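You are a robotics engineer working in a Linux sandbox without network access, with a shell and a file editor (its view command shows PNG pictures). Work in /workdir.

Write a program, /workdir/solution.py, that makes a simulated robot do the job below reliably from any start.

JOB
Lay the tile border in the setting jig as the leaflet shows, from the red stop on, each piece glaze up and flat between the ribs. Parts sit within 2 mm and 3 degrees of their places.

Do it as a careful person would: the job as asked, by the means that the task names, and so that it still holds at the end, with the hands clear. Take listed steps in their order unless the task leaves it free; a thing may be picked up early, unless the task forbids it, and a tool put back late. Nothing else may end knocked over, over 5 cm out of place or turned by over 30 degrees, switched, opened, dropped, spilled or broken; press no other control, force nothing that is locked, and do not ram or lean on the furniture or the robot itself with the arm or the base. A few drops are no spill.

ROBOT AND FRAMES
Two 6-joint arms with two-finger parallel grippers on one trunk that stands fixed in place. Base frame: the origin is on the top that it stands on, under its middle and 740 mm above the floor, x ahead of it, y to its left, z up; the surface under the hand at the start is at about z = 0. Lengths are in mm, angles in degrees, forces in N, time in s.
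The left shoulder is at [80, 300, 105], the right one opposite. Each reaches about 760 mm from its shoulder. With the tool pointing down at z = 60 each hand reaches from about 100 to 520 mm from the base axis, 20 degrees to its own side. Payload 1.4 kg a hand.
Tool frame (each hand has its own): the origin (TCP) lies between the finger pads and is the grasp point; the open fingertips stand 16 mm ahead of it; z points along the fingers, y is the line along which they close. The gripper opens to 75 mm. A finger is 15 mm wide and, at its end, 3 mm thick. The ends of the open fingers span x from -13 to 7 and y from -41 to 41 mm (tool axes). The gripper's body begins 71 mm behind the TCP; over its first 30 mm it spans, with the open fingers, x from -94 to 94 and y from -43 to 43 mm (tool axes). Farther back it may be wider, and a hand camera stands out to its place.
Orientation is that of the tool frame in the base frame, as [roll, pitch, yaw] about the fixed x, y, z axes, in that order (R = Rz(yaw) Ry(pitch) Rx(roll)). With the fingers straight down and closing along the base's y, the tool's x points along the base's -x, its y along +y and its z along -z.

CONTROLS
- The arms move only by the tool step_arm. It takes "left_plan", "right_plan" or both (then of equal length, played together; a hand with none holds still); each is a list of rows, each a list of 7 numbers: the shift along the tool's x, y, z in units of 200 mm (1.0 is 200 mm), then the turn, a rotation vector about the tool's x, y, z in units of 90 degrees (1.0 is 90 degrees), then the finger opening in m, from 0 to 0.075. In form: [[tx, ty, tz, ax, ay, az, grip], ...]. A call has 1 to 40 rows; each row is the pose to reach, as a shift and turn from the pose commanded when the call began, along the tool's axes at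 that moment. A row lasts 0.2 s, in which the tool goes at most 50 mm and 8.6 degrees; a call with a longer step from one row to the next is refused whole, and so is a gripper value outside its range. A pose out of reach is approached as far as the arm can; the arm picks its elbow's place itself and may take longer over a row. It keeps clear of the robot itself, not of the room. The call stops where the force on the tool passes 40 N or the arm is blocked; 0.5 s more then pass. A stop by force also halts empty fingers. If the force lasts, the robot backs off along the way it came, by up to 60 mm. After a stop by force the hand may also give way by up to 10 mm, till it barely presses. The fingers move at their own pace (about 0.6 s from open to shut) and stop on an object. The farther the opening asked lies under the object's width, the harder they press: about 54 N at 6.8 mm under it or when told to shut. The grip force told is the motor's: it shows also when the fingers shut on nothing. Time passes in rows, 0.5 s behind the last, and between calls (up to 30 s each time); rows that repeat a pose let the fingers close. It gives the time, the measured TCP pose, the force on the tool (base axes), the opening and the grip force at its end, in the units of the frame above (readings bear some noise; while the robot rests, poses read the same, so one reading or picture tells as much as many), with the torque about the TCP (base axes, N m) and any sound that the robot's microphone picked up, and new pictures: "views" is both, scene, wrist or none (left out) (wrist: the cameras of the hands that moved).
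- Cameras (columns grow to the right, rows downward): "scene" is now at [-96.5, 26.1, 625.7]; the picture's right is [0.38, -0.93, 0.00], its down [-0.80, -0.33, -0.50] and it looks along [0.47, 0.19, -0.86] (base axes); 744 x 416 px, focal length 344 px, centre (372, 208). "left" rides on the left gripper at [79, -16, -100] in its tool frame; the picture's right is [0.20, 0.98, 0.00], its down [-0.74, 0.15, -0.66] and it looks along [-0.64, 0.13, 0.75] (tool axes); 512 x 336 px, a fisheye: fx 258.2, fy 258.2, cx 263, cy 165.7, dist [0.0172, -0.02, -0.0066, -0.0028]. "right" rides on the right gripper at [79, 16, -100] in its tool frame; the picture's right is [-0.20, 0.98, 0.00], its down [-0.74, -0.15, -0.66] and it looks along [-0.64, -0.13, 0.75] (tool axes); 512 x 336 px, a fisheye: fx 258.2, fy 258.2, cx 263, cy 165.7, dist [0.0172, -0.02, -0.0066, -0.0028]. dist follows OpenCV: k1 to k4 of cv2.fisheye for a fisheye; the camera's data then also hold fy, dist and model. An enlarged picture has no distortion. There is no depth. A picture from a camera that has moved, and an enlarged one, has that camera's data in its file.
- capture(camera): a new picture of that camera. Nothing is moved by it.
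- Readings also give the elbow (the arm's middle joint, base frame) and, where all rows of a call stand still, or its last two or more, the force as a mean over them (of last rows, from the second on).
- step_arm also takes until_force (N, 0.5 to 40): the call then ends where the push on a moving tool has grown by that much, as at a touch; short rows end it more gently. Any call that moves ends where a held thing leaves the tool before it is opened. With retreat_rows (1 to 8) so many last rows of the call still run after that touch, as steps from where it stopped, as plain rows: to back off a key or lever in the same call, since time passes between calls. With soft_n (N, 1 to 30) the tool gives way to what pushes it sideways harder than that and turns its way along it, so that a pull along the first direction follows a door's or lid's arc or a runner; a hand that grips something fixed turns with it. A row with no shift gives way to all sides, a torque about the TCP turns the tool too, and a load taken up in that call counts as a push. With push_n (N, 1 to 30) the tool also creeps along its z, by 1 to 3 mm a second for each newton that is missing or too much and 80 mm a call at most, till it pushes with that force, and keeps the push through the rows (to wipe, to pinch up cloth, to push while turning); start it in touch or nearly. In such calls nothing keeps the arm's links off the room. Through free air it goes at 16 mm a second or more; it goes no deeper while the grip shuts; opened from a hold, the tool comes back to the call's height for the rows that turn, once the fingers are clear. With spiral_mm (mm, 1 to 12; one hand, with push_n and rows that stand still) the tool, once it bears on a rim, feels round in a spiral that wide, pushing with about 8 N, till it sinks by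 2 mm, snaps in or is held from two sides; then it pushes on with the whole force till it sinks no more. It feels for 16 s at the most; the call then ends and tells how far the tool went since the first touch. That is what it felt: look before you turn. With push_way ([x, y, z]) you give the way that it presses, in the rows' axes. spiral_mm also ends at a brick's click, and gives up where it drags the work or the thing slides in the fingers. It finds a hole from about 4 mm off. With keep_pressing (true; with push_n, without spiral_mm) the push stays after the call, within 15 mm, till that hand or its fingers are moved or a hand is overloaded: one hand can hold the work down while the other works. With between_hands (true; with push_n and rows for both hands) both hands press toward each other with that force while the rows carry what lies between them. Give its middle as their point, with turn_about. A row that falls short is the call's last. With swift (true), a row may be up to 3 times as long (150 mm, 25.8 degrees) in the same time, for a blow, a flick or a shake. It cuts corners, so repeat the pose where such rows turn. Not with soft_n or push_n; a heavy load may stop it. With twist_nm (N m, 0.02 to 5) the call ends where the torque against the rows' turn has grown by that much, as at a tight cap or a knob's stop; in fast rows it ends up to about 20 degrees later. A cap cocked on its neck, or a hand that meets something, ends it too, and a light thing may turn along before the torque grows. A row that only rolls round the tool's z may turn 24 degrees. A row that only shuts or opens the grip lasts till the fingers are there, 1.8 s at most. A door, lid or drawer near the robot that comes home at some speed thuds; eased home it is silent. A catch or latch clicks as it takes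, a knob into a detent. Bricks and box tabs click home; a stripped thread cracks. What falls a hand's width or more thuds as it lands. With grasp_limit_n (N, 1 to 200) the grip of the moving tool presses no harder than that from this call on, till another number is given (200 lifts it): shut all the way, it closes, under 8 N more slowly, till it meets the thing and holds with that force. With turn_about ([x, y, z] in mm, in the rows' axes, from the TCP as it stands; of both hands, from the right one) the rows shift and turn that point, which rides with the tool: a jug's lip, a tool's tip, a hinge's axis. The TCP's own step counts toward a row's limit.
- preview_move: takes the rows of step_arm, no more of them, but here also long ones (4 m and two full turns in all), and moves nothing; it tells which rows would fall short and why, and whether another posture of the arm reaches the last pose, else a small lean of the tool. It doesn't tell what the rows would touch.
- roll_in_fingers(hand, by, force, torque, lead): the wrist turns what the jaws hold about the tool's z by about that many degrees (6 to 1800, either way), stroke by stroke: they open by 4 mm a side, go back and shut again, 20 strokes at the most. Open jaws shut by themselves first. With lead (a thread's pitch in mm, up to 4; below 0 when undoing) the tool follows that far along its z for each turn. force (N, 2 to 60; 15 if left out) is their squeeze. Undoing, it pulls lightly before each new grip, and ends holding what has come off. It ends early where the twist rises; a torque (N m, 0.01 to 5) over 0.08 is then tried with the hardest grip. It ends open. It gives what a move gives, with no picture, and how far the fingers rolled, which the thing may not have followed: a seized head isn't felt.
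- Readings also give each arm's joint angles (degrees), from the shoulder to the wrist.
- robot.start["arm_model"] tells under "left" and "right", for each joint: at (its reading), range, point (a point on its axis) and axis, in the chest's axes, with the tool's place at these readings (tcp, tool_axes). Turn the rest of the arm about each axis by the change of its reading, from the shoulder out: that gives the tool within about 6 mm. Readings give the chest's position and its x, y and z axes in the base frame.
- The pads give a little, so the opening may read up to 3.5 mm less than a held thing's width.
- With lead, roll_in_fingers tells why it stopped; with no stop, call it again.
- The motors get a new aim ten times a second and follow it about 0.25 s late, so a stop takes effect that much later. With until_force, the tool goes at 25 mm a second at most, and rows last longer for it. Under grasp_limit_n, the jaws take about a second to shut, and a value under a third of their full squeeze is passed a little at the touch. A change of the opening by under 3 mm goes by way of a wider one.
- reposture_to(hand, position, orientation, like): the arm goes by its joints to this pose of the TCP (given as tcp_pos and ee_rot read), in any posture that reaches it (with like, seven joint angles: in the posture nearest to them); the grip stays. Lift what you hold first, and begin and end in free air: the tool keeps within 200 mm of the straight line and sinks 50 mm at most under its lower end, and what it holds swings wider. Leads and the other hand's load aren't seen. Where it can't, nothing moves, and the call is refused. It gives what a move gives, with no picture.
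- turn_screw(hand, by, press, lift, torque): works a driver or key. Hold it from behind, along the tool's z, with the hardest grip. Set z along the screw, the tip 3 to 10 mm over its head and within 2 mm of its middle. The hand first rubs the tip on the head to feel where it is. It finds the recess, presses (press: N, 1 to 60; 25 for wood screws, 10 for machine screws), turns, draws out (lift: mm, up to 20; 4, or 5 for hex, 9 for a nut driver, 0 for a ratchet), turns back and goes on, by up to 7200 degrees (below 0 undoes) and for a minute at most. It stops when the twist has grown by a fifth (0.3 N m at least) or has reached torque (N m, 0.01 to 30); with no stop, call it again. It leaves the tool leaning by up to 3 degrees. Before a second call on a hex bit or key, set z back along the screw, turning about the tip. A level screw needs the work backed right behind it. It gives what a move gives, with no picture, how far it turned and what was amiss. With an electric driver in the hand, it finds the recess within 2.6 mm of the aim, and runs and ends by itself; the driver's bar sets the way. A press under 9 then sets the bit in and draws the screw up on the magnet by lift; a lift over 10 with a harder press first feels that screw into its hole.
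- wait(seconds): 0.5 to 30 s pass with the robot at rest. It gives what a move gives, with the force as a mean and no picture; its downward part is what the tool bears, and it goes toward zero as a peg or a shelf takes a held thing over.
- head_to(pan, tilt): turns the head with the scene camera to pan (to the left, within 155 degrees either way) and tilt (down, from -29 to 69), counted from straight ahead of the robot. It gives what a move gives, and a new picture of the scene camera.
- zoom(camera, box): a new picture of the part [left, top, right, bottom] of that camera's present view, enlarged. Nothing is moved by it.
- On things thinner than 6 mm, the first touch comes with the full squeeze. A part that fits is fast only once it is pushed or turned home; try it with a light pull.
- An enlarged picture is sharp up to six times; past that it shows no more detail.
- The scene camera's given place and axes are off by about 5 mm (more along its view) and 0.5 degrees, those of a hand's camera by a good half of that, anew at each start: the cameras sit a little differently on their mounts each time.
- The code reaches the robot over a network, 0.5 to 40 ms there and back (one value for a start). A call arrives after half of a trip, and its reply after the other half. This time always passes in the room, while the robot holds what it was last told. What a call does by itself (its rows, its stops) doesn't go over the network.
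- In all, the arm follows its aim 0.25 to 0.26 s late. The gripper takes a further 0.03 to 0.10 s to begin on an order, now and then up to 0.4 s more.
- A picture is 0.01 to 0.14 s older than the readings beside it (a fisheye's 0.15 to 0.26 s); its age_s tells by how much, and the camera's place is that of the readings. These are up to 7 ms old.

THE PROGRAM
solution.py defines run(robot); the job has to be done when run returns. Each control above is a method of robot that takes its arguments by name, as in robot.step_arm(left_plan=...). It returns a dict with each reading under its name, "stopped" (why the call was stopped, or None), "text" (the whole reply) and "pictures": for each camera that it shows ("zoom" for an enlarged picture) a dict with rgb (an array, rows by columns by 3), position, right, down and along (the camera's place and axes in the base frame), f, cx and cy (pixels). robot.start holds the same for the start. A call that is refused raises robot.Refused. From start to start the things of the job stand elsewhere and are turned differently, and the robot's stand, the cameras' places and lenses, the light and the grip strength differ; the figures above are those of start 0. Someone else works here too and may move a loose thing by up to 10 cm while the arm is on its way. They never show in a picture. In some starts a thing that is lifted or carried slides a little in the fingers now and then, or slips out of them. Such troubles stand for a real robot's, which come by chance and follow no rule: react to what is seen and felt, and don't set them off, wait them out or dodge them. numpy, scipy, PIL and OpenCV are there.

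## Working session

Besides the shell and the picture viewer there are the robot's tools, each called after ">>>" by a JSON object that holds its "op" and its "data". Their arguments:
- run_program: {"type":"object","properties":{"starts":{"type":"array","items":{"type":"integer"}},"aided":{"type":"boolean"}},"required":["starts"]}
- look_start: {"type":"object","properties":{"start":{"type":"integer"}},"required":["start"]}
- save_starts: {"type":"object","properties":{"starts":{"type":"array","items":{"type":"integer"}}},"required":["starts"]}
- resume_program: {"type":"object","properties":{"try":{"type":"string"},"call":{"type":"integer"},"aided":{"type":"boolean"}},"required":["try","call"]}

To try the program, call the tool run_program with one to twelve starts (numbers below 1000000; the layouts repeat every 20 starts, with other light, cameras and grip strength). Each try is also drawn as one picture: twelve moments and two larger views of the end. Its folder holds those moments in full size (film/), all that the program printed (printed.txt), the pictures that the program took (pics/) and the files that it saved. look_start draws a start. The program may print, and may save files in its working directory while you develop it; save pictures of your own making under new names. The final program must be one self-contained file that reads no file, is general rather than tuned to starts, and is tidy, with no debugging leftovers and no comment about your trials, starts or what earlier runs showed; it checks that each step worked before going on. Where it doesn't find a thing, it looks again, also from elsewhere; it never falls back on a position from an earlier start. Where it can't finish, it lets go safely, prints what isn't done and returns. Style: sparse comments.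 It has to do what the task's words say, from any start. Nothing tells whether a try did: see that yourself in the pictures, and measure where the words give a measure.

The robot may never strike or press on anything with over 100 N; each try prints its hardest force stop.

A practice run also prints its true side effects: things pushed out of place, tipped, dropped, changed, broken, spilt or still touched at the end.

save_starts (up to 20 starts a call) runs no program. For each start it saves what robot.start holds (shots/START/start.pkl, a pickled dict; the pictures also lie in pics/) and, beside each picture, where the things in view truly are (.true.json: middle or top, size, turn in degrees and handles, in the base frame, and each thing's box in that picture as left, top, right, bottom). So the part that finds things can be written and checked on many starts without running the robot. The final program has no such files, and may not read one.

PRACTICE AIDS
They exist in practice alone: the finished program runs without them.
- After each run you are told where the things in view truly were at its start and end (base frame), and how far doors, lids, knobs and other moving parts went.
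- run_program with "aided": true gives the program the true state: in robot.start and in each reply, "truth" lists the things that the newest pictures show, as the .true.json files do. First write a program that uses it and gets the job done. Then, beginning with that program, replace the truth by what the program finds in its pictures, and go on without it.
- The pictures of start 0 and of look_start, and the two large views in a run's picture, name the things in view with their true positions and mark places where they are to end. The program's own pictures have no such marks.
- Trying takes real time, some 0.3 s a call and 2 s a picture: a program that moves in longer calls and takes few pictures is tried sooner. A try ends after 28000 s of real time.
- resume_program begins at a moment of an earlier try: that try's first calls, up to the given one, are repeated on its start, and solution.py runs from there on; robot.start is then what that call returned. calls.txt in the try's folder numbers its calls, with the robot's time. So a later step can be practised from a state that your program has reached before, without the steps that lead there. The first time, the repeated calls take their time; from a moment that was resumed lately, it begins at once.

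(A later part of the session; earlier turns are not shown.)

```bash
cd /workdir && cat src/a_geometry.py src/b_vision.py
```

```text
"""Lays the tile border in the setting jig.

The head camera finds the jig and the pieces. Each arm calibrates itself on the jig's ribs, and the hand cameras
measure every grasp and every placement. Pieces out of the laying arm's reach are passed over by way of the table.
Lengths are in mm, angles in radians.
"""
import itertools
from contextlib import suppress
from dataclasses import dataclass

import cv2
import numpy as np
from scipy import ndimage
from scipy.linalg import block_diag
from scipy.spatial import ConvexHull
from scipy.spatial.transform import Rotation

DEG = np.pi / 180
inv = np.linalg.inv
norm = np.linalg.norm

# The leaflet's order from the red stop on; the two liners follow.
BORDER = [("blue", "narrow"), ("white", "square"), ("orange", "narrow"), ("green", "square"),
          ("orange", "narrow"), ("white", "square"), ("blue", "narrow"), ("green", "square"),
          ("black", "liner"), ("black", "liner")]
SIZE = {"narrow": (23, 48, 12), "square": (48, 48, 12), "liner": (308, 16, 22)}
JOINT = 3.4
JIG_SIZE = (340, 124, 31)
JIG_FLOOR = 22.0
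TRAY_FLOOR = 4.0
BOUNDS = np.cumsum([0] + [SIZE[form][0] + JOINT for _, form in BORDER[:8]])
BOUNDS = BOUNDS - BOUNDS[-1] / 2
SLOTS = [(x, 0, 0) for x in (BOUNDS[1:] + BOUNDS[:-1]) / 2] + [(0, s * (32 + JOINT), 0) for s in (-1, 1)]


# ---------------------------------------------------------------- geometry

def shift(x=0.0, y=0.0, z=0.0):
    T = np.eye(4)
    T[:3, 3] = x, y, z
    return T


def turn(axis, angle):
    T = np.eye(4)
    i, j = (axis + 1) % 3, (axis + 2) % 3
    T[i, i] = T[j, j] = np.cos(angle)
    T[j, i] = np.sin(angle)
    T[i, j] = -T[j, i]
    return T


def flat_pose(x, y, z, yaw):
    return shift(x, y, z) @ turn(2, yaw)


def from_vector(v):
    T = shift(*v[:3])
    T[:3, :3] = Rotation.from_rotvec(v[3:]).as_matrix()
    return T


def to_vector(T):
    return np.r_[T[:3, 3], Rotation.from_matrix(T[:3, :3]).as_rotvec()]


def apply(T, X):
    return np.asarray(X, float) @ T[:3, :3].T + T[:3, 3]


def yaw_of(T):
    return np.arctan2(T[1, 0], T[0, 0])


def tilt_of(T):
    return np.arccos(np.clip(T[2, 2], -1, 1))


def pose_distance(A, B):
    return norm(to_vector(inv(A) @ B) * np.repeat([1, 150], 3))


def spread(xy, z, tilt, yaw):
    """Standard deviations of a pose, the angles given in degrees."""
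    return np.array([xy, xy, z, tilt * DEG, tilt * DEG, yaw * DEG])


def corners(T, size):
    return apply(T, [(i * size[0] / 2, j * size[1] / 2, 0) for i in (-1, 1) for j in (-1, 1)])


def box_distance(T, size, X):
    """Distance, seen from above, from the points X to a box."""
    local = (np.asarray(X)[..., :2] - T[:2, 3]) @ turn(2, yaw_of(T))[:2, :2]
    return norm(np.maximum(abs(local) - np.array(size[:2]) / 2, 0), axis=-1)


# ---------------------------------------------------------------- pictures and edge models

ANY, YELLOW, DARK = range(3)
TILE_BEVEL, GLAZE_LINE, GRAZE = 0.9, 9.8, 0.78


class View:
    """An undistorted picture and its camera's pose."""

    def __init__(self, picture, pose=None):
        self.rgb = picture["rgb"].astype(np.float32)
        self.f, self.centre = picture["f"], np.array([picture["cx"], picture["cy"]])
        self.pose = camera_pose(picture) if pose is None else pose
        self.blocked = np.zeros(self.rgb.shape[:2], np.uint8)

    def project(self, X):
        c = apply(inv(self.pose), X)
        return c[..., :2] / np.maximum(c[..., 2:], 1e-3) * self.f + self.centre

    def sample(self, image, pixels):
        """Values of the image at the pixels, and which of these lie inside it."""
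        p = (pixels - 0.5).astype(np.float32)
        inside = ((p >= 0) & (p <= np.array(image.shape[1::-1]) - 1)).all(-1)
        rows = p.reshape(-1, p.shape[-2], 2)
        values = cv2.remap(image, rows[..., 0], rows[..., 1], cv2.INTER_LINEAR, borderMode=cv2.BORDER_REPLICATE)
        return values.reshape(p.shape[:-1] + image.shape[2:]), inside

    def block(self, X):
        """Marks what a convex body with these corners hides."""
        outline = cv2.convexHull(np.clip(self.project(X), -9999, 9999).astype(np.int32))
        cv2.fillConvexPoly(self.blocked, outline, 1)


def camera_pose(picture):
    T = shift(*picture["position"])
    u, _, v = np.linalg.svd(np.array([picture["right"], picture["down"], picture["along"]]).T)
    T[:3, :3] = u @ v
    return T


def yellowness(rgb):
    r, g, b = rgb[..., 0], rgb[..., 1], rgb[..., 2]
    return np.minimum(r, g) - b - 0.5 * abs(r - g)


def edge_points(a, b, outward, kind, step, slack, glazed=False):
    """Rows of (point, half of its stretch, outward direction, kind, slack, glazed, label) along the edge from a to b.
    The whole edge may show a slack's width off its place; a glazed outline may also shrink, as its rim mirrors."""
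    a, b = np.asarray(a, float), np.asarray(b, float)
    n = max(1, round(norm(b - a) / step))
    X = a + (b - a) * (np.arange(n)[:, None] + 0.5) / n
    return np.c_[X, np.tile(np.r_[(b - a) / n * 0.4, outward, kind, slack, glazed, hash((*a, *b))], (n, 1))]


def hidden_by(T, size, eye, X, margin=0.6):
    """Which of the points X a box hides from the eye."""
    e, d = apply(inv(T), eye), (X - eye) @ T[:3, :3] + 1e-9
    half = np.array(size) / 2
    t = (np.array([-half - margin, half + margin])[:, None] + [0, 0, half[2]] - e) / d
    return t.min(0).max(-1) < np.minimum(t.max(0).min(-1), 1)


class Shape:
    """A tile or a liner, without the edges under a given height; the origin is the middle of its underside."""

    def __init__(self, form, lowest=-1):
        self.form, self.size, self.lowest = form, SIZE[form], lowest
        a, b, h = self.size[0] / 2, self.size[1] / 2, self.size[2]
        if form == "liner":
            arc = [(b * np.cos(t), h - b + b * np.sin(t)) for t in np.linspace(0, np.pi, 13)]
            corners = [(x, y, z) for x in (-a, a) for y, z in arc + [(-b, 0), (b, 0)]]
        else:
            corners = [(i * (a - cut), j * (b - cut), z) for i in (-1, 1) for j in (-1, 1)
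                       for cut, z in ((0, 0), (0, h - TILE_BEVEL), (0.3 * TILE_BEVEL, h - 0.3 * TILE_BEVEL),
                                      (TILE_BEVEL, h))]
        self.hull = ConvexHull(corners)

    def look_of(self, a, b):
        """Kind, step, slack and glaze of an edge. A liner's flat sides mirror their surroundings, so its foot is vague."""
        if self.form != "liner":
            return ANY, 2.5, 0.12, min(a[2], b[2]) > GLAZE_LINE
        lengthwise = norm(a - b) > 99
        return (DARK, 12, 1.5, False) if lengthwise and a[2] == 0 else (DARK, 8 if lengthwise else 1.4, 0.12, True)

    def edges(self, eye):
        hull, rows = self.hull, []
        facing = hull.equations @ np.r_[eye, 1] > 0
        for face in np.flatnonzero(facing):
            for k, other in enumerate(hull.neighbors[face]):
                a, b = hull.points[np.delete(hull.simplices[face], k)]
                if not facing[other] and norm(a - b) > 1.5:
                    outward = np.cross(b - a, a - eye)
                    outward *= np.sign(outward @ (a - [0, 0, self.size[2] / 2])) / norm(outward)
                    rows.append(edge_points(a, b, outward, *self.look_of(a, b)))
        if self.form != "liner":
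            for axis, sign in itertools.product((0, 1), (-1, 1)):
                outward, along = np.eye(3)[axis] * sign, np.eye(3)[1 - axis] * (self.size[1 - axis] / 2 - 1)
                middle = outward * self.size[axis] / 2 + [0, 0, GLAZE_LINE]
                if (eye - middle) @ outward > 0.15 * norm(eye - middle):
                    rows.append(edge_points(middle - along, middle + along, [0, 0, 1], ANY, 2.5, 0.35))
        rows = np.vstack(rows)
        rays = rows[:, :3] - eye
        grazing = (abs(rays[:, 0]) > GRAZE * norm(rays, axis=1)) & (self.form == "liner")
        return rows[(rows[:, 2] > self.lowest) & ~grazing]


SHAPES = {form: Shape(form) for form in SIZE}
TOPS = {form: Shape(form, 6) for form in SIZE}


class JigShape:
    """The yellow ribs and frame, with the pieces laid so far; the origin is the middle of the floor."""

    def __init__(self, laid=()):
        self.laid = dict(laid)
        rib = np.array([[-0.9, 0], [-0.9, 3.2], [0, 4], [0.9, 3.2], [0.9, 0]])
        frame = np.array([[0, 0], [0, 5.9], [-4.3, 5.9], [-4.4, 0]])
        self.bars = [(1, 22, rib + [x, 0]) for x in BOUNDS[1:-1]]
        for sign in (-1, 1):
            self.bars += [(0, 152, rib + [sign * (24 + JOINT / 2), 0]),
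                          (0, 153, (frame + [48.6, 0]) * [sign, 1]), (1, 43, (frame + [159.1, 0]) * [sign, 1])]

    def edges(self, eye):
        rows = []
        for axis, half, section in self.bars:
            along, across = np.eye(3)[axis], np.eye(3)[1 - axis]
            angle = np.arctan2(section[:, 0] - eye[1 - axis], eye[2] - section[:, 1])
            for sign, k in ((-1, angle.argmin()), (1, angle.argmax())):
                if section[k, 1] > 0:
                    middle = across * section[k, 0] + [0, 0, section[k, 1]]
                    rows.append(edge_points(middle - along * half, middle + along * half, across * sign, YELLOW, 6, 0.06))
        rows = np.vstack(rows)
        owner = np.full(len(rows), -1)
        for slot, T in self.laid.items():
            if BORDER[slot][1] != "liner":
                E = TOPS[BORDER[slot][1]].edges(apply(inv(T), eye))[::2]
                turned = [E[:, k:k + 3] @ T[:3, :3].T for k in (3, 6)]
                rows = np.r_[rows, np.c_[apply(T, E[:, :3]), *turned, E[:, 9:] * [1, 0, 1, 1] + [0, 0.4, 0, 1e9 * slot]]]
                owner = np.r_[owner, np.full(len(E), slot)]
        keep = np.ones(len(rows), bool)
        for slot, T in self.laid.items():
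            keep &= (owner == slot) | ~hidden_by(T, SIZE[BORDER[slot][1]], eye, rows[:, :3], 0.3)
        return rows[keep]


# ---------------------------------------------------------------- fitting a model to pictures

@dataclass
class Fit:
    pose: np.ndarray
    information: np.ndarray
    points: np.ndarray
    found: np.ndarray

    def support(self, where=slice(None)):
        """The share of the expected edge points that the pictures bear out."""
        found = self.found[where]
        return found.sum() / max(len(found), 6)


def trace(view, shape, T, pivot, sigma, least, boxes):
    """Edge strength across each visible model edge, and how a change of the pose moves that edge."""
    eye = view.pose[:3, 3]
    E = shape.edges(apply(inv(T), eye))
    X = apply(T, E[:, :3])
    at = view.project(X)
    blocked, keep = view.sample(view.blocked, at)
    keep &= blocked == 0
    for box, size in boxes:
        keep &= ~hidden_by(box, size, eye, X)
    E, X, at = E[keep], X[keep], at[keep]
    if not len(E):
        return None
    along = view.project(apply(T, E[:, :3] + E[:, 3:6] * 0.1)) * 10 - at * 10
    normal = along[:, ::-1] * [-1, 1] / (norm(along, axis=1, keepdims=True) + 1e-9)
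    normal *= np.sign(((view.project(apply(T, E[:, :3] + E[:, 6:9] * 0.1)) - at) * normal).sum(1))[:, None]
    moved = [apply(T @ pivot @ from_vector(step) @ inv(pivot), E[:, :3]) for step in np.eye(6) * 1e-4]
    jacobian = np.array([((view.project(Y) - at) * normal).sum(1) for Y in moved]).T / 1e-4
    reach = int(np.clip(3 * np.percentile(norm(jacobian * sigma, axis=1), 80), least, 130))
    offsets = np.arange(-reach - 1, reach + 1.1, 0.5)
    grid = (at[:, None, None] + np.linspace(-1, 1, 5)[:, None, None] * along[:, None, None]
            + offsets[:, None] * normal[:, None, None])
    profile = view.sample(view.rgb, grid)[0].mean(1)
    inner, outer = profile[:, :-4], profile[:, 4:]
    typical = np.median(view.rgb[::8, ::8])
    level = 0.5 * (inner + outer).mean(-1) + 0.3 * typical + 5
    black = 1 - np.tanh(profile.max(-1) / (0.45 * typical))
    kind = E[:, 9:10]
    strength = np.select([kind == YELLOW, kind == DARK],
                         [(yellowness(inner) - yellowness(outer)) / level, (black[:, :-4] - black[:, 4:]) * 0.7],
                         norm(outer - inner, axis=-1) / level)
    scale = view.f / norm(X - eye, axis=1, keepdims=True)
    bias = np.c_[0.5 * E[:, 11:12] * scale, (E[:, 12:] == np.unique(E[:, 12])) * np.hypot(E[:, 10:11] * scale, 0.1)]
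    return E[:, :3], jacobian, np.maximum(strength, 0), reach, bias


def anneal(traces, sigma):
    """The change of pose that lays the most model points on edges."""
    rng = np.random.default_rng(0)
    V = rng.normal(size=(3000, 6)) * sigma * 1.3
    for stage in range(9):
        noise, score = 0.35 * 0.7 ** stage, -0.5 * ((V / sigma) ** 2).sum(1) / 300
        for _, jacobian, strength, reach, _ in traces:
            peaks = np.where(strength >= ndimage.maximum_filter1d(strength, 5, axis=1), np.tanh(strength / 0.25), 0)
            width = max(2.5, noise * reach * 0.5)
            bell = -np.minimum((np.arange(-int(width * 2), int(width * 2) + 1) / width) ** 2 / 2, 9)[None]
            soft = np.exp(ndimage.grey_dilation(np.log(peaks + 1e-4), structure=bell))
            index = np.clip(np.rint((V @ jacobian.T + reach) * 2).astype(int), 0, 4 * reach)
            score += soft[np.arange(len(soft)), index].sum(1) / sum(len(t[0]) for t in traces)
        best = V[np.argsort(-score)[:50]]
        V = np.r_[best, np.repeat(best, 20, 0) + rng.normal(size=(1000, 6)) * sigma * noise]
    return best[0]


def polish(traces, away, sigma):
    """A robust least-squares step of the pose, whose prior lies a step of -away from it, to the nearest edges."""
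    points, jacobian, strength = (np.concatenate([t[k] for t in traces]) for k in range(3))
    jacobian = np.c_[jacobian, np.concatenate([t[4][:, 0] for t in traces]), block_diag(*[t[4][:, 1:] for t in traces])]
    offsets, rows = np.arange(-4, 4.1, 0.5), np.arange(len(points))
    k = (strength * np.exp(-offsets ** 2 / 10))[:, 1:-1].argmax(1) + 1
    for _ in range(2):
        k = np.clip(k + np.argmax([strength[rows, k + d] for d in (-1, 0, 1)], 0) - 1, 1, len(offsets) - 2)
    a, b, c = (strength[rows, k + d] for d in (-1, 0, 1))
    offset = offsets[k] + 0.25 * np.clip((c - a) / np.maximum(2 * b - a - c, 1e-6), -1, 1)
    biases = np.ones(jacobian.shape[1] - 6)
    prior, away, step, seen = np.r_[sigma ** -2, biases], np.r_[away, 0 * biases], np.zeros(jacobian.shape[1]), b > 0.07
    for scale in (2.0, 1.4, 1.0, 0.7, 0.7):
        weight = 2 * seen * np.minimum(b / 0.2, 1) / (1 + ((offset - jacobian @ step) / scale) ** 2) ** 2
        H = jacobian.T @ (jacobian * weight[:, None])
        step = np.linalg.solve(H + np.diag(prior), jacobian.T @ (weight * offset) - prior * away)
    information = H[:6, :6] - H[:6, 6:] @ np.linalg.solve(H[6:, 6:] + np.diag(biases), H[6:, :6])
    return step[:6], Fit(None, information, points, seen & (abs(offset - jacobian @ step) < 0.8))


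def fit(shape, T, views, sigma, pivot=(0, 0, 0), boxes=(), search=2):
    """Refines the pose T, which is known to within sigma about the pivot, so that the shape matches the views."""
    pivot, prior = shift(*pivot), T
    result = Fit(T, np.zeros((6, 6)), np.zeros((0, 3)), np.zeros(0, bool))
    for stage in range(search + 3):
        width = sigma * 0.5 ** stage if stage < search else 0
        traces = [t for view in views if (t := trace(view, shape, T, pivot, width, 4, boxes))]
        if not traces:
            break
        if stage < search:
            step = anneal(traces, width)
        else:
            step, result = polish(traces, to_vector(inv(prior @ pivot) @ T @ pivot), sigma)
        T = result.pose = T @ pivot @ from_vector(step) @ inv(pivot)
    return result
```

```bash
cd /workdir && cat src/c_arm.py src/d_scene.py
```

```text
# ---------------------------------------------------------------- the arms' geometry

BASES = {"left": np.array([60, 300, 105]), "right": np.array([60, -300, 105])}
LINKS = [(shift(), 2), (shift(20), 1), (shift(0, 0, 264), 1), (shift(245, 0, 60), 1), (shift(0, 0, -74), 0), (shift(), 2)]
DOWN = turn(1, np.pi)
TOOL = shift(-44, 0, -166.3) @ DOWN
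LIMITS = np.array([[-148, -88, -58, -178, -88, -118], [148, 118, 85, -2, 88, 118]]) * DEG
MASSES = [(1, 1.4, (0, 0, 130)), (2, 1.0, (125, 0, 50)), (3, 0.45, (0, 0, -50)), (5, 0.9, (-10, 0, -60))]
TIP = 16.4
TIP_CORNERS = np.array([(-1, 0, TIP), (6, 0, TIP)])
APEX = np.array([6.3, 1.4, 15.7])
FINGER = np.array([(x, y, z) for z, xs, ys in ((16.5, (-2, 7), (-0.7, 3.5)), (-8, (-20, 7), (-0.7, 10)),
                                               (-55, (-52, 12), (-0.7, 26))) for x in xs for y in ys])
OPEN = 75.0
TOUCH = 18


def link_poses(side, q):
    poses = [shift(*BASES[side])]
    for (offset, axis), angle in zip(LINKS, q):
        poses.append(poses[-1] @ offset @ turn(axis, angle))
    return poses[1:]


def forward(side, q):
    return link_poses(side, q)[-1] @ TOOL


def inverse(side, T):
    """Joint angles for a tool pose; the elbow comes out straight if it is too far."""
    wrist = T @ inv(TOOL)
    w = wrist[:3, 3] - BASES[side]
    azimuth = np.arctan2(w[1], w[0])
    M = turn(2, -azimuth) @ wrist
    pitch = np.arctan2(M[0, 2], M[2, 2])
    x, z = np.hypot(w[0], w[1]) - 20 + 74 * np.sin(pitch), w[2] + 74 * np.cos(pitch)
    upper, lower = 264, np.hypot(245, 60)
    bend = np.arccos(np.clip((x * x + z * z - upper ** 2 - lower ** 2) / (2 * upper * lower), -1, 1))
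    shoulder = np.arctan2(x, z) - np.arctan2(lower * np.sin(bend), upper + lower * np.cos(bend))
    elbow = bend - np.arctan2(245, 60)
    return np.array([azimuth, shoulder, elbow, pitch - shoulder - elbow, np.arcsin(np.clip(-M[1, 2], -1, 1)),
                     np.arctan2(M[1, 0], M[1, 1])])


def tip_height(T):
    return apply(T, TIP_CORNERS)[:, 2].min()


def joint_margin(q):
    return min((q - LIMITS[0]).min(), (LIMITS[1] - q).min()) / DEG


def gravity_torques(side, q):
    poses, torques = link_poses(side, q), np.zeros(6)
    for link, mass, centre in MASSES:
        at = apply(poses[link], centre)
        for k in range(1, link + 1):
            lever, axis = at - poses[k][:3, 3], poses[k][:3, LINKS[k][1]]
            torques[k] += 0.00981 * mass * (lever[0] * axis[1] - lever[1] * axis[0])
    return torques


def to_polar(side, T):
    """Azimuth, radius and height about an arm's base, and the hand's spin, pitch and roll."""
    x, y = T[:2, 3] - BASES[side][:2]
    azimuth = np.arctan2(y, x)
    angles = Rotation.from_matrix((turn(2, -azimuth) @ T @ DOWN)[:3, :3]).as_euler("ZYX")
    return np.r_[azimuth, np.hypot(x, y), T[2, 3], angles]


def from_polar(side, c):
    return (flat_pose(*BASES[side][:2], c[2], c[0]) @ shift(c[1]) @ turn(2, c[3]) @ turn(1, c[4]) @ turn(0, c[5]) @ DOWN)


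def steps_between(A, B, length, angle):
    v = to_vector(inv(A) @ B)
    return int(max(norm(v[:3]) / length, norm(v[3:]) / angle)) + 1


def line(A, B, length=20, angle=5 * DEG):
    v, n = to_vector(inv(A) @ B), steps_between(A, B, length, angle)
    return [A @ from_vector(v * k / n) for k in range(1, n + 1)]


def arc(side, a, b, pace):
    """Poses from one polar pose to another, with a soft start and stop."""
    d = abs(b - a)
    n = int(1.5 / pace * max(np.hypot(d[0] * max(a[1], b[1]), norm(d[1:3])) / 38,
                      (abs((b - a)[[0, 3]].sum()) + d[4:].sum()) / (7.5 * DEG), d[3] / (12 * DEG))) + 1
    s = np.arange(1, n + 1) / n
    return [from_polar(side, a + (b - a) * t) for t in s * s * (3 - 2 * s)]


# ---------------------------------------------------------------- self-calibration

FOOT, OFFSET, SAG, MOUNT, STRAY = (slice(k, k + 6) for k in range(0, 30, 6))
TARGET = slice(30, 34)


class Estimator:
    """A Kalman filter over the errors of an arm (its foot's pose, joint offsets and sag, its camera's mount, and what
    these leave unexplained at the present pose) and the place (x, y, z, yaw) of the thing that it is working on."""

    def __init__(self, side, camera):
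        self.side, self.nominal_camera = side, camera
        self.mean, self.covariance = np.zeros(34), np.zeros((34, 34))
        self.reset(FOOT, [0, 0, 0, 0, -0.7 * DEG, 0], spread(4, 1.5, 0.5, 0))
        self.reset(OFFSET, 0, np.array([1.2, 1, 1.2, 2.5, 2.5, 3]) * DEG)
        self.reset(SAG, np.array([0, 0.02, 0.02, 0.8, 0.5, 0]) * DEG, np.array([0, 0.06, 0.08, 0.4, 0.5, 0]) * DEG)
        self.reset(MOUNT, 0, spread(2.5, 4, 0.4, 0.4))

    def reset(self, part, mean, sigma):
        self.mean[part] = mean
        self.covariance[part], self.covariance[:, part] = 0, 0
        self.covariance[part, part] = np.diag(np.square(sigma))

    def aim(self, T, xy, z, yaw):
        self.reset(TARGET, [*T[:3, 3], yaw_of(T)], [xy, xy, z, yaw * DEG])

    def target(self):
        return flat_pose(*self.mean[TARGET])

    def tool(self, q, x):
        q = q + x[OFFSET] + x[SAG] * gravity_torques(self.side, q)
        return self.foot(x) @ forward(self.side, q) @ from_vector(x[STRAY])

    def foot(self, x):
        return shift(*BASES[self.side]) @ from_vector(x[FOOT]) @ shift(*-BASES[self.side])

    def camera(self, x):
        return self.nominal_camera @ from_vector(x[MOUNT])

    def joints_for(self, T):
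        """The joint readings at which the tool truly is at T."""
        x = self.mean
        q = inverse(self.side, inv(self.foot(x)) @ T @ inv(from_vector(x[STRAY]))) - x[OFFSET]
        return q - x[SAG] * gravity_torques(self.side, q)

    def linearise(self, residual, x):
        r = residual(x)
        return r, np.array([residual(x + d) - r for d in np.eye(len(x)) * 1e-5]).T / 1e-5

    def update(self, residual, noise, gate=40):
        """Takes in a measurement unless it is too unlikely."""
        x, P = self.mean, self.covariance
        for _ in range(3):
            r, J = self.linearise(residual, x)
            weight, innovation = inv(J @ P @ J.T + noise), J @ (x - self.mean) - r
            x = self.mean + P @ J.T @ weight @ innovation
        if innovation @ weight @ innovation > gate:
            return False
        self.mean, self.covariance = x, P - P @ J.T @ weight @ J @ P
        return True

    def discrepancy(self, q, seen, pivot):
        """The residual between the target's pose as the camera saw it and as the state predicts it."""
        P = shift(*pivot)
        return lambda x: to_vector(inv(flat_pose(*x[TARGET]) @ P) @ self.tool(q, x) @ self.camera(x) @ seen @ P)

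    def uncertainty(self, q, pivot):
        expected = inv(self.tool(q, self.mean) @ self.camera(self.mean)) @ self.target()
        J = self.linearise(self.discrepancy(q, expected, pivot), self.mean)[1]
        return np.sqrt(np.diag(J @ self.covariance @ J.T))


def find_fingertips(views):
    """Pixels of the two open fingers' tips, which are the topmost things that stay dark in all the views."""
    brightest = np.max([view.rgb.mean(-1) for view in views], 0)
    view, tips = views[0], []
    for sign in (-1, 1):
        apex = APEX * [1, sign, 1] + [0, sign * OPEN / 2, 0]
        u, v = view.project(apply(view.pose @ inv(view.mount), apex))
        left, top = int(u) - 45, int(v) - 40
        patch = cv2.resize(brightest[top:top + 100, left:left + 90], None, fx=4, fy=4, interpolation=cv2.INTER_LINEAR)
        labels = ndimage.label(patch < np.percentile(patch, [3, 50]).mean())[0]
        rows, columns = np.nonzero(labels == np.bincount(labels[-1], minlength=2)[1:].argmax() + 1)
        if len(rows) and rows.min() > 0:
            tips.append((apex, np.array([columns[rows < rows.min() + 12].mean() + 0.5, rows.min()]) / 4 + [left, top]))
    return tips


# ---------------------------------------------------------------- an arm

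# How far a held piece may be from where it was gripped, if it stayed and if it slid, and the rounds of search.
TILE_PLAY = [((0.7, 0.5, 0.5, 0.6, 0.7, 0.6), 1), ((2.5, 0.5, 2, 1.2, 5, 1.2), 2)]
LINER_PLAY = [((4, 0.4, 0.8, 0.5, 1.2, 0.4), 3), ((8, 0.5, 2, 1, 3, 0.8), 3)]


class Trouble(Exception):
    """A step did not work out; the job goes on after a new look."""


class Arm:
    """Moves in true poses, as far as the estimator knows them. It keeps the piece that it holds, that piece's pose in
    the tool's frame (hold), and the jig's pose as its own camera last measured it."""

    def __init__(self, robot, side):
        self.robot, self.side = robot, side
        self.grip, self.held, self.hold, self.first_hold, self.jig = OPEN, None, None, None, None
        self.read(robot.start)
        self.estimator = Estimator(side, inv(self.reading) @ camera_pose(robot.start["pictures"][side]))
        self.command, self.in_step, self.lead = self.reading, False, np.zeros(6)

    def read(self, reply):
        self.reading = shift(*reply[self.side + "_tcp_pos"])
        self.reading[:3, :3] = Rotation.from_euler("xyz", reply[self.side + "_ee_rot"], degrees=True).as_matrix()
        self.q = inverse(self.side, self.reading)
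        self.opening = reply[self.side + "_opening"]

    def pose(self):
        return self.estimator.tool(self.q, self.estimator.mean)

    def margin(self, T):
        return joint_margin(self.estimator.joints_for(T))

    def follow(self, poses, **options):
        """Runs through the poses; false if the arm was stopped or fell short."""
        return self.send([forward(self.side, self.estimator.joints_for(T) + self.lead) for T in poses], **options)

    def send(self, commands, **options):
        commands = [T for A, B in zip([self.command] + commands, commands) for T in line(A, B, 48, 8.4 * DEG)]
        commands += commands[-1:] * 2
        for first in range(0, len(commands), 20):
            batch = commands[first:first + 20]
            rows = [to_vector(inv(self.command) @ T) / np.repeat([200, 90 * DEG], 3) for T in batch]
            plan = [[*map(float, row), self.grip / 1000] for row in rows]
            reply = self.robot.step_arm(**{self.side + "_plan": plan}, **options)
            self.read(reply)
            if reply["stopped"] or "out of reach" in reply["text"]:
                self.command, self.in_step, self.lead = self.reading, False, np.zeros(6)
                return False
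            self.command = batch[-1]
        return True

    def resume(self):
        """The commanded pose is unknown at first and after a stop; this sets it."""
        if not self.in_step:
            self.command, self.in_step = self.reading, True
            angles = Rotation.from_matrix(self.reading[:3, :3]).as_euler("xyz", degrees=True)
            self.read(self.robot.reposture_to(hand=self.side, position=self.reading[:3, 3].tolist(),
                                              orientation=angles.tolist()))

    def move(self, T, **options):
        """Moves in a straight line."""
        self.resume()
        start = self.estimator.tool(inverse(self.side, self.command) - self.lead, self.estimator.mean)
        return self.follow(line(start, T, 12), **options)

    def settle(self, T, tolerance, lever, vertical=2.0):
        """Moves to T and leads the command until the sticking joints rest near enough to it. The tolerance holds
        sideways for points up to a lever's length from the TCP."""
        for attempt in range(12):
            if not self.move(T, until_force=TOUCH):
                return False
            error = T[:3, 3] - self.pose()[:3, 3]
            twist = abs(to_vector(inv(self.pose()) @ T)[5])
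            if max(norm(error[:2]) / tolerance, twist * lever / tolerance, abs(error[2]) / vertical) < 1 + attempt / 10:
                break
            self.lead = np.clip(self.lead + 0.7 * (self.estimator.joints_for(T) - self.q), -1.5 * DEG, 1.5 * DEG)
        return True

    def sink(self, T):
        """Lowers the tool to T; tells by how much it stays too high."""
        for beyond in (0.7, 2, 3.5):
            if not self.move(shift(0, 0, -beyond) @ T, until_force=TOUCH) or self.pose()[2, 3] - T[2, 3] < 0.8:
                break
        return self.pose()[2, 3] - T[2, 3]

    def touch(self, T):
        """Lowers the fingertips to about T, till they rest on something; tells by how much they stay too high."""
        self.lead = np.zeros(6)
        for beyond in (6.5, 9, 12):
            if not self.move(shift(0, 0, -beyond) @ T, until_force=TOUCH) or self.pose()[2, 3] - T[2, 3] + beyond > 5:
                break
        return tip_height(self.pose()) - tip_height(T)

    def note_touch(self):
        """Takes in that the fingertips rest on the surface under the estimator's target."""
        def residual(x):
            return apply(self.estimator.tool(self.q, x), TIP_CORNERS)[:, 2].min(keepdims=True) - x[TARGET][2]
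        return self.estimator.update(residual, np.eye(1) * 0.2 ** 2, gate=12)

    def rise(self, height):
        """Lifts the tool straight up until the fingertips, and what they hold, are at least that high."""
        self.resume()
        T = self.pose()
        lowest = corners(T @ self.hold, self.held.size)[:, 2].min() if self.held else tip_height(T)
        if lowest < height - 3:
            self.lead, goal = np.zeros(6), shift(0, 0, height - lowest) @ T
            if self.move(goal) and self.held:
                self.settle(goal, 4, 0, 3)

    def set_grip(self, opening, **options):
        self.resume()
        self.grip = opening
        return self.send([self.command] * 2, **options)

    def holds(self):
        return self.held is not None and -5 < self.opening - self.held.size[1] < 3

    def check_hold(self):
        if not self.holds():
            raise Trouble(f"the {self.held} is not in the fingers")

    def sight_held(self, views):
        """Measures how the piece sits in the fingers: as it was gripped, unless the views show that it has slid."""
        order = [0, 1, 2, 3, 4, 5] if abs(self.hold[1, 0]) < 0.7 else [1, 0, 2, 4, 3, 5]
        stayed, slid = (fit(SHAPES[self.held.form], self.pose() @ self.first_hold, views,
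                            (np.array(sigma) * [1, 1, 1, DEG, DEG, DEG])[order], search=search)
                        for sigma, search in (LINER_PLAY if self.held.form == "liner" else TILE_PLAY))
        best = slid if slid.support() > stayed.support() + 0.1 else stayed
        if best.support() < 0.6:
            raise Trouble(f"the {self.held} cannot be made out in the fingers")
        self.hold = inv(self.pose()) @ best.pose

    def block(self, view):
        """Marks what the arm hides in a view of the head camera."""
        poses = link_poses(self.side, self.q)
        cube = np.array(list(itertools.product((-1, 1), repeat=3)))
        joints = [poses[0][:3, 3] * [1, 1, 0.3]] + [T[:3, 3] for T in poses[1:5]] + [apply(self.pose(), (-35, 0, -95))]
        for ends in zip(joints, joints[1:]):
            view.block(np.vstack([end + 44 * cube for end in ends]))
        view.block(apply(self.pose(), np.r_[[90, 0, -100] + cube * [18, 36, 18], [0, 0, -120] + 15 * cube]))
        view.block(apply(self.pose(), np.r_[[0, 0, 10] + cube * [14, 22, 10], [-35, 0, -70] + cube * [66, 50, 10]]))

    def look(self):
        picture = self.robot.zoom(camera=self.side, box=[135, 0, 391, 256])["pictures"]["zoom"]
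        self.estimator.reset(STRAY, 0, spread(0.5, 0.5, 0.2, 0.2))
        view = View(picture)
        view.mount = self.estimator.camera(self.estimator.mean)
        view.pose = self.pose() @ view.mount
        for sign in (-1, 1):
            view.block(apply(self.pose(), (FINGER + [0, self.opening / 2, 0]) * [1, sign, 1]))
        return view

    def measure(self, view, shape, pivot, least, boxes=()):
        """Finds the estimator's target in the view and corrects both; false if it is not there."""
        estimator = self.estimator
        sigma = np.hypot(estimator.uncertainty(self.q, pivot), spread(0.7, 0.7, 0.2, 0.2))
        search = int(np.clip(np.log2(sigma[:2].max()) + 0.5, 1, 3))
        result = fit(shape, estimator.target(), [view], sigma, pivot, boxes, search)
        if result.support() < least:
            return False
        noise = inv(result.information / 2 + np.diag(spread(99, 99, 99, 99) ** -2))
        noise += np.diag(spread(0.15, 0.2, 0.15, 0.05) ** 2)
        found = estimator.update(estimator.discrepancy(self.q, inv(view.pose) @ result.pose, pivot), noise)
        view.mount = estimator.camera(estimator.mean)
        view.pose = self.pose() @ view.mount
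        return found

    def locate_camera(self, views):
        """Corrects the camera's mount by where the fingertips show."""
        tips = find_fingertips(views)

        def residual(x):
            points = apply(inv(self.estimator.camera(x)), [apex for apex, _ in tips])
            return (points[:, :2] / points[:, 2:] * views[0].f + views[0].centre - [pixel for _, pixel in tips]).ravel()
        return len(tips) == 2 and self.estimator.update(residual, np.eye(4) * 0.7 ** 2)


# ---------------------------------------------------------------- finding things with the head camera

# Logarithms of red, green and blue relative to the wooden top.
GLAZES = {"blue": (-1.5, -1.05, -0.45), "orange": (0, -0.48, -0.97), "green": (-0.26, 0, 0), "white": (0.08, 0.22, 0.45),
          "grey": (-0.2, -0.12, 0.05), "bare": (-0.2, -0.35, -0.45)}
TRAY = (-0.52, -0.41, -0.18)


@dataclass(eq=False)
class Piece:
    colour: str
    form: str
    pose: np.ndarray
    askew: bool = False

    @property
    def size(self):
        return SIZE[self.form]

    @property
    def kind(self):
        return self.colour, self.form

    def __str__(self):
        return f"{self.colour} {self.form}"


def raster(xs, ys, z=0.0):
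    return np.stack(np.meshgrid(xs, ys, [z]), -1)[:, :, 0].astype(float)


def chroma(tint):
    return tint - np.mean(tint, axis=-1, keepdims=True)


def colour_distance(tint, reference):
    d = tint - np.asarray(reference)
    return np.hypot(norm(chroma(d), axis=-1), 0.5 * d.mean(-1))


def balance(views):
    """Gives each view a tint: the logarithm of its colours, less that of the wooden top under the light there."""
    table, samples = raster(np.arange(80, 500, 8), np.arange(-700, 700, 8)), []
    for view in views:
        view.tint, pixels = np.log(view.rgb + 6), view.project(table)
        values, inside = view.sample(view.tint, pixels)
        samples.append((pixels[inside], values[inside]))
    values = np.concatenate([v for _, v in samples])
    values = values[values.mean(1) > np.percentile(values.mean(1), 30)]
    warmth = values[:, 0] - values[:, 2]
    wood = np.median(values[warmth > np.median(warmth)], 0)
    for view, (pixels, values) in zip(views, samples):
        def terms(p):
            return np.dstack([np.ones(p.shape[:-1]), p / view.rgb.shape[1::-1] - 0.5])
        light, A = np.zeros((3, 3)), terms(pixels[None])[0]
        for limit in (0.6, 0.3, 0.2, 0.15):
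            off = values - A @ light - wood
            use = (norm(chroma(off), axis=1) < 0.07) & (abs(off.mean(1)) < limit)
            light = np.linalg.solve(A[use].T @ A[use] + np.eye(3), A[use].T @ (values[use] - wood))
        everywhere = raster(np.arange(view.rgb.shape[1]), np.arange(view.rgb.shape[0]))[..., :2]
        view.tint = (view.tint - wood - terms(everywhere) @ light).astype(np.float32)


def facing(views, T):
    """The views, the one with T nearest to its middle first."""
    return sorted(views, key=lambda view: abs(view.project(T[:3, 3]) / view.rgb.shape[1::-1] - 0.5).max())


def tint_at(views, X):
    """The tint at the points X in the first view that shows them, else nan."""
    result = np.full(X.shape, np.nan)
    for view in views[::-1]:
        values, inside = view.sample(view.tint, view.project(X))
        result[inside] = values[inside]
    return result


def scan(view, image, height, cell, angles, rate, least):
    """Local maxima of rate(picture) over flat poses, where picture is the image seen from above, turned by each angle."""
    eye, axis = view.pose[:3, 3], view.pose[:3, :3] @ np.r_[(np.array(image.shape[1::-1]) / 2 - view.centre) / view.f, 1]
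    middle, n = eye + axis * (height - eye[2]) / axis[2], int(500 / cell)
    camera = np.array([[view.f, 0, view.centre[0] - 0.5], [0, view.f, view.centre[1] - 0.5], [0, 0, 1]])
    peaks = []
    for angle in angles:
        frame = flat_pose(*middle, angle) @ shift(-n * cell, -n * cell)
        homography = camera @ (inv(view.pose) @ frame)[:3, [0, 1, 3]] * [cell, cell, 1]
        score = rate(cv2.warpPerspective(image, homography, (2 * n, 2 * n), flags=cv2.INTER_LINEAR | cv2.WARP_INVERSE_MAP))
        for row, column in np.argwhere((score > least) & (score >= cv2.dilate(score, np.ones((9, 9))))):
            T = frame @ shift(column * cell, row * cell)
            if 20 < T[0, 3] < 580 and abs(T[1, 3]) < 800:
                peaks.append((score[row, column], T))
    return peaks


def strongest(peaks, apart):
    kept = []
    for peak in sorted(peaks, key=lambda peak: -peak[0]):
        if all(norm(peak[1][:2, 3] - other[1][:2, 3]) > apart for other in kept):
            kept.append(peak)
    return kept


def patch_mean(picture, cell, length, width):
    return cv2.blur(picture, (int(length / cell) | 1, int(width / cell) | 1))


def moved(picture, cell, x, y):
    """For each pixel, the value at (x, y) from it."""
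    return np.roll(picture, (-round(y / cell), -round(x / cell)), (0, 1))


def find_jig(views, laid):
    def rate(picture):
        yellow, red = cv2.split(picture)
        sides, ends = patch_mean(yellow, 4, 300, 4), patch_mean(yellow, 4, 4, 80)
        frame = sum(moved(sides, 4, 0, s * 47) - moved(sides, 4, 0, s * 60) + 0.5 * moved(ends, 4, s * 157, 0) for s in (-1, 1))
        return np.minimum(frame / 3, 0.5) * np.minimum(0.3 + moved(patch_mean(red, 4, 4, 70), 4, -166, 0), 1)

    peaks, shape = [], JigShape(laid)
    for view in views:
        r, g, b = np.moveaxis(view.tint, -1, 0)
        marks = np.clip(np.dstack([g - b - 0.1, r - g - 0.3]) * 2.5, 0, 1)
        peaks += scan(view, cv2.GaussianBlur(marks, (0, 0), 2), JIG_FLOOR + 6, 4, np.arange(0, 360, 3) * DEG, rate, 0.05)
    fits = [fit(shape, shift(0, 0, -6) @ T, facing(views, T)[:1], spread(4, 0.3, 0.3, 1.5))
            for _, T in strongest(peaks, 60)[:3]]
    best = max(fits, key=Fit.support, default=None)
    return flat_pose(*best.pose[:2, 3], JIG_FLOOR, yaw_of(best.pose)) if best and best.support() > 0.55 else None


def tile_candidates(views, form):
    """Rectangles of the tile's size with an edge on every side and none inside."""
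    a, b = SIZE[form][:2]

    def rate(picture):
        across = [np.tanh(np.sqrt(cv2.transform(cv2.Sobel(picture, -1, *order) ** 2, np.ones((1, 3)))) / 1.2)
                  for order in ((1, 0), (0, 1))]
        ends = cv2.dilate(patch_mean(across[0], 2, 1, b - 6), np.ones((1, 2)))
        flanks = cv2.dilate(patch_mean(across[1], 2, a - 6, 1), np.ones((2, 1)))
        sides = [moved(ends, 2, s * a / 2, 0) for s in (-1, 1)] + [moved(flanks, 2, 0, s * b / 2) for s in (-1, 1)]
        return (np.min(sides, 0) + np.mean(sides, 0)) / 2 - 2 * patch_mean(across[0] + across[1], 2, a - 12, b - 12)

    angles = np.arange(0, 90 if a == b else 180, 7.5) * DEG
    peaks = [peak for view in views for peak in scan(view, 2 * np.exp(view.tint / 2), 15, 2, angles, rate, 0.3)]
    return [(score, form, shift(0, 0, -12) @ T) for score, T in strongest(peaks, 14)[:16]]


def liner_candidates(views):
    """Dark bars of the liner's size."""
    def rate(dark):
        third, flank, end = (patch_mean(dark, 3, *size) for size in ((100, 12), (280, 6), (20, 12)))
        return (np.mean([moved(third, 3, x, 0) for x in (-104, -104, 0, 104, 104)], 0)
                - np.maximum(moved(flank, 3, 0, -27), moved(flank, 3, 0, 27))
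                - 0.1 * (moved(end, 3, -172, 0) + moved(end, 3, 172, 0)))

    peaks = [peak for view in views for peak in
             scan(view, np.clip(-0.7 - view.tint.mean(-1), 0, 1), 13, 3, np.arange(0, 180, 3) * DEG, rate, 0.3)]
    return [(score + 1, "liner", shift(0, 0, -11) @ T) for score, T in strongest(peaks, 25)[:6]]


def glaze_colour(views, form, T):
    a, b, h = SIZE[form]
    share = np.linspace(-0.35, 0.35, 7)
    tint = np.median(tint_at(facing(views, T), apply(T, raster(share * a, share * b, h))), (0, 1))
    return min(GLAZES, key=lambda name: colour_distance(tint, GLAZES[name]))


def along_ray(T, form, eye, height):
    """The pose at another height in which a piece's top shows to the eye at the same place."""
    ray = eye - apply(T, (0, 0, SIZE[form][2]))
    return shift(*ray * (height - T[2, 3]) / ray[2]) @ T


def identify(views, form, T, boxes):
    """The piece that a candidate shows, lying in a tray or on the table; None if the views do not bear it out."""
    a, b = SIZE[form][:2]
    views = facing(views, T)
    eye = views[0].pose[:3, 3]
    X = apply(T, raster(np.arange(-a / 2 - 22, a / 2 + 22, 3), np.arange(-b / 2 - 22, b / 2 + 22, 3))).reshape(-1, 3)
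    ring = tint_at(views, X[None])[0][~np.any([hidden_by(*box, eye, X, 5) for box in boxes + [(T, SIZE[form])]], 0)]
    wood, tray = colour_distance(ring, 0), colour_distance(ring, TRAY)
    wood, tray = np.sum(wood < np.minimum(tray, 0.16)), np.sum(tray < np.minimum(wood, 0.22))
    if wood + tray <= 0.52 * len(ring):
        return None
    floor = TRAY_FLOOR if tray > 0.4 * wood else 0
    sigma = spread(3, 0.1, 0.1, 1.5) * [3, 1, 1, 1, 1, 1] if form == "liner" else spread(2, 0.1, 0.1, 4)
    result = fit(SHAPES[form], along_ray(T, form, eye, floor), views[:1], sigma, boxes=boxes)
    T = flat_pose(*result.pose[:2, 3], floor, yaw_of(result.pose))
    if result.support() < 0.5:
        return None
    return Piece("black" if form == "liner" else glaze_colour(views, form, T), form, T)


def find_pieces(views, jig):
    """The loose pieces, those outside the jig."""
    candidates = liner_candidates(views) + tile_candidates(views, "square") + tile_candidates(views, "narrow")
    pieces = []
    for _, form, T in sorted(candidates, key=lambda candidate: -candidate[0]):
        boxes = [(p.pose, p.size) for p in pieces] + [(shift(0, 0, -JIG_FLOOR) @ jig, JIG_SIZE)]
        if all(box_distance(*box, T[:3, 3]) > 6 for box in boxes):
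            pieces += filter(None, [identify(views, form, T, boxes)])
    return pieces


def find_strays(views, kind, jig, known):
    """Rough poses of pieces of that kind that are none of the known ones: they lean on something, or lie on the jig."""
    colour, form = kind
    strays = []
    for _, _, T in liner_candidates(views) if form == "liner" else tile_candidates(views, form):
        eye = facing(views, T)[0].pose[:3, 3]
        twins = [along_ray(p.pose, form, eye, T[2, 3]) for p in known + strays if p.kind == kind]
        if form != "liner" and glaze_colour(views, form, T) != colour or any(
                box_distance(twin, SIZE[form], corners(T, np.multiply(SIZE[form], 0.5))).max() < 3 for twin in twins):
            continue
        high = along_ray(T, form, eye, JIG_FLOOR + 6)
        pose = high if box_distance(jig, JIG_SIZE, high[:3, 3]) == 0 else along_ray(T, form, eye, 10)
        strays.append(Piece(colour, form, pose, askew=True))
    return strays


def room_on_table(views):
    """A function that tells how far the bare top extends around points."""
    cell, corner = 4, np.array([-40, -500])
    X = raster(corner[0] + np.arange(130) * cell, corner[1] + np.arange(250) * cell)
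    off = np.fmin.reduce([colour_distance(tint_at([view], X), 0) for view in views])
    bare = ndimage.median_filter(off < 0.14, 3)
    specks = ndimage.binary_fill_holes(bare) & ~ndimage.binary_dilation(ndimage.binary_opening(~bare, np.ones((5, 5))), iterations=3)
    room = ndimage.distance_transform_edt(np.pad(bare | specks, 1))[1:-1, 1:-1] * cell
    return lambda points: ndimage.map_coordinates(room, ((points[:, :2] - corner) / cell).T[::-1], order=1)
```

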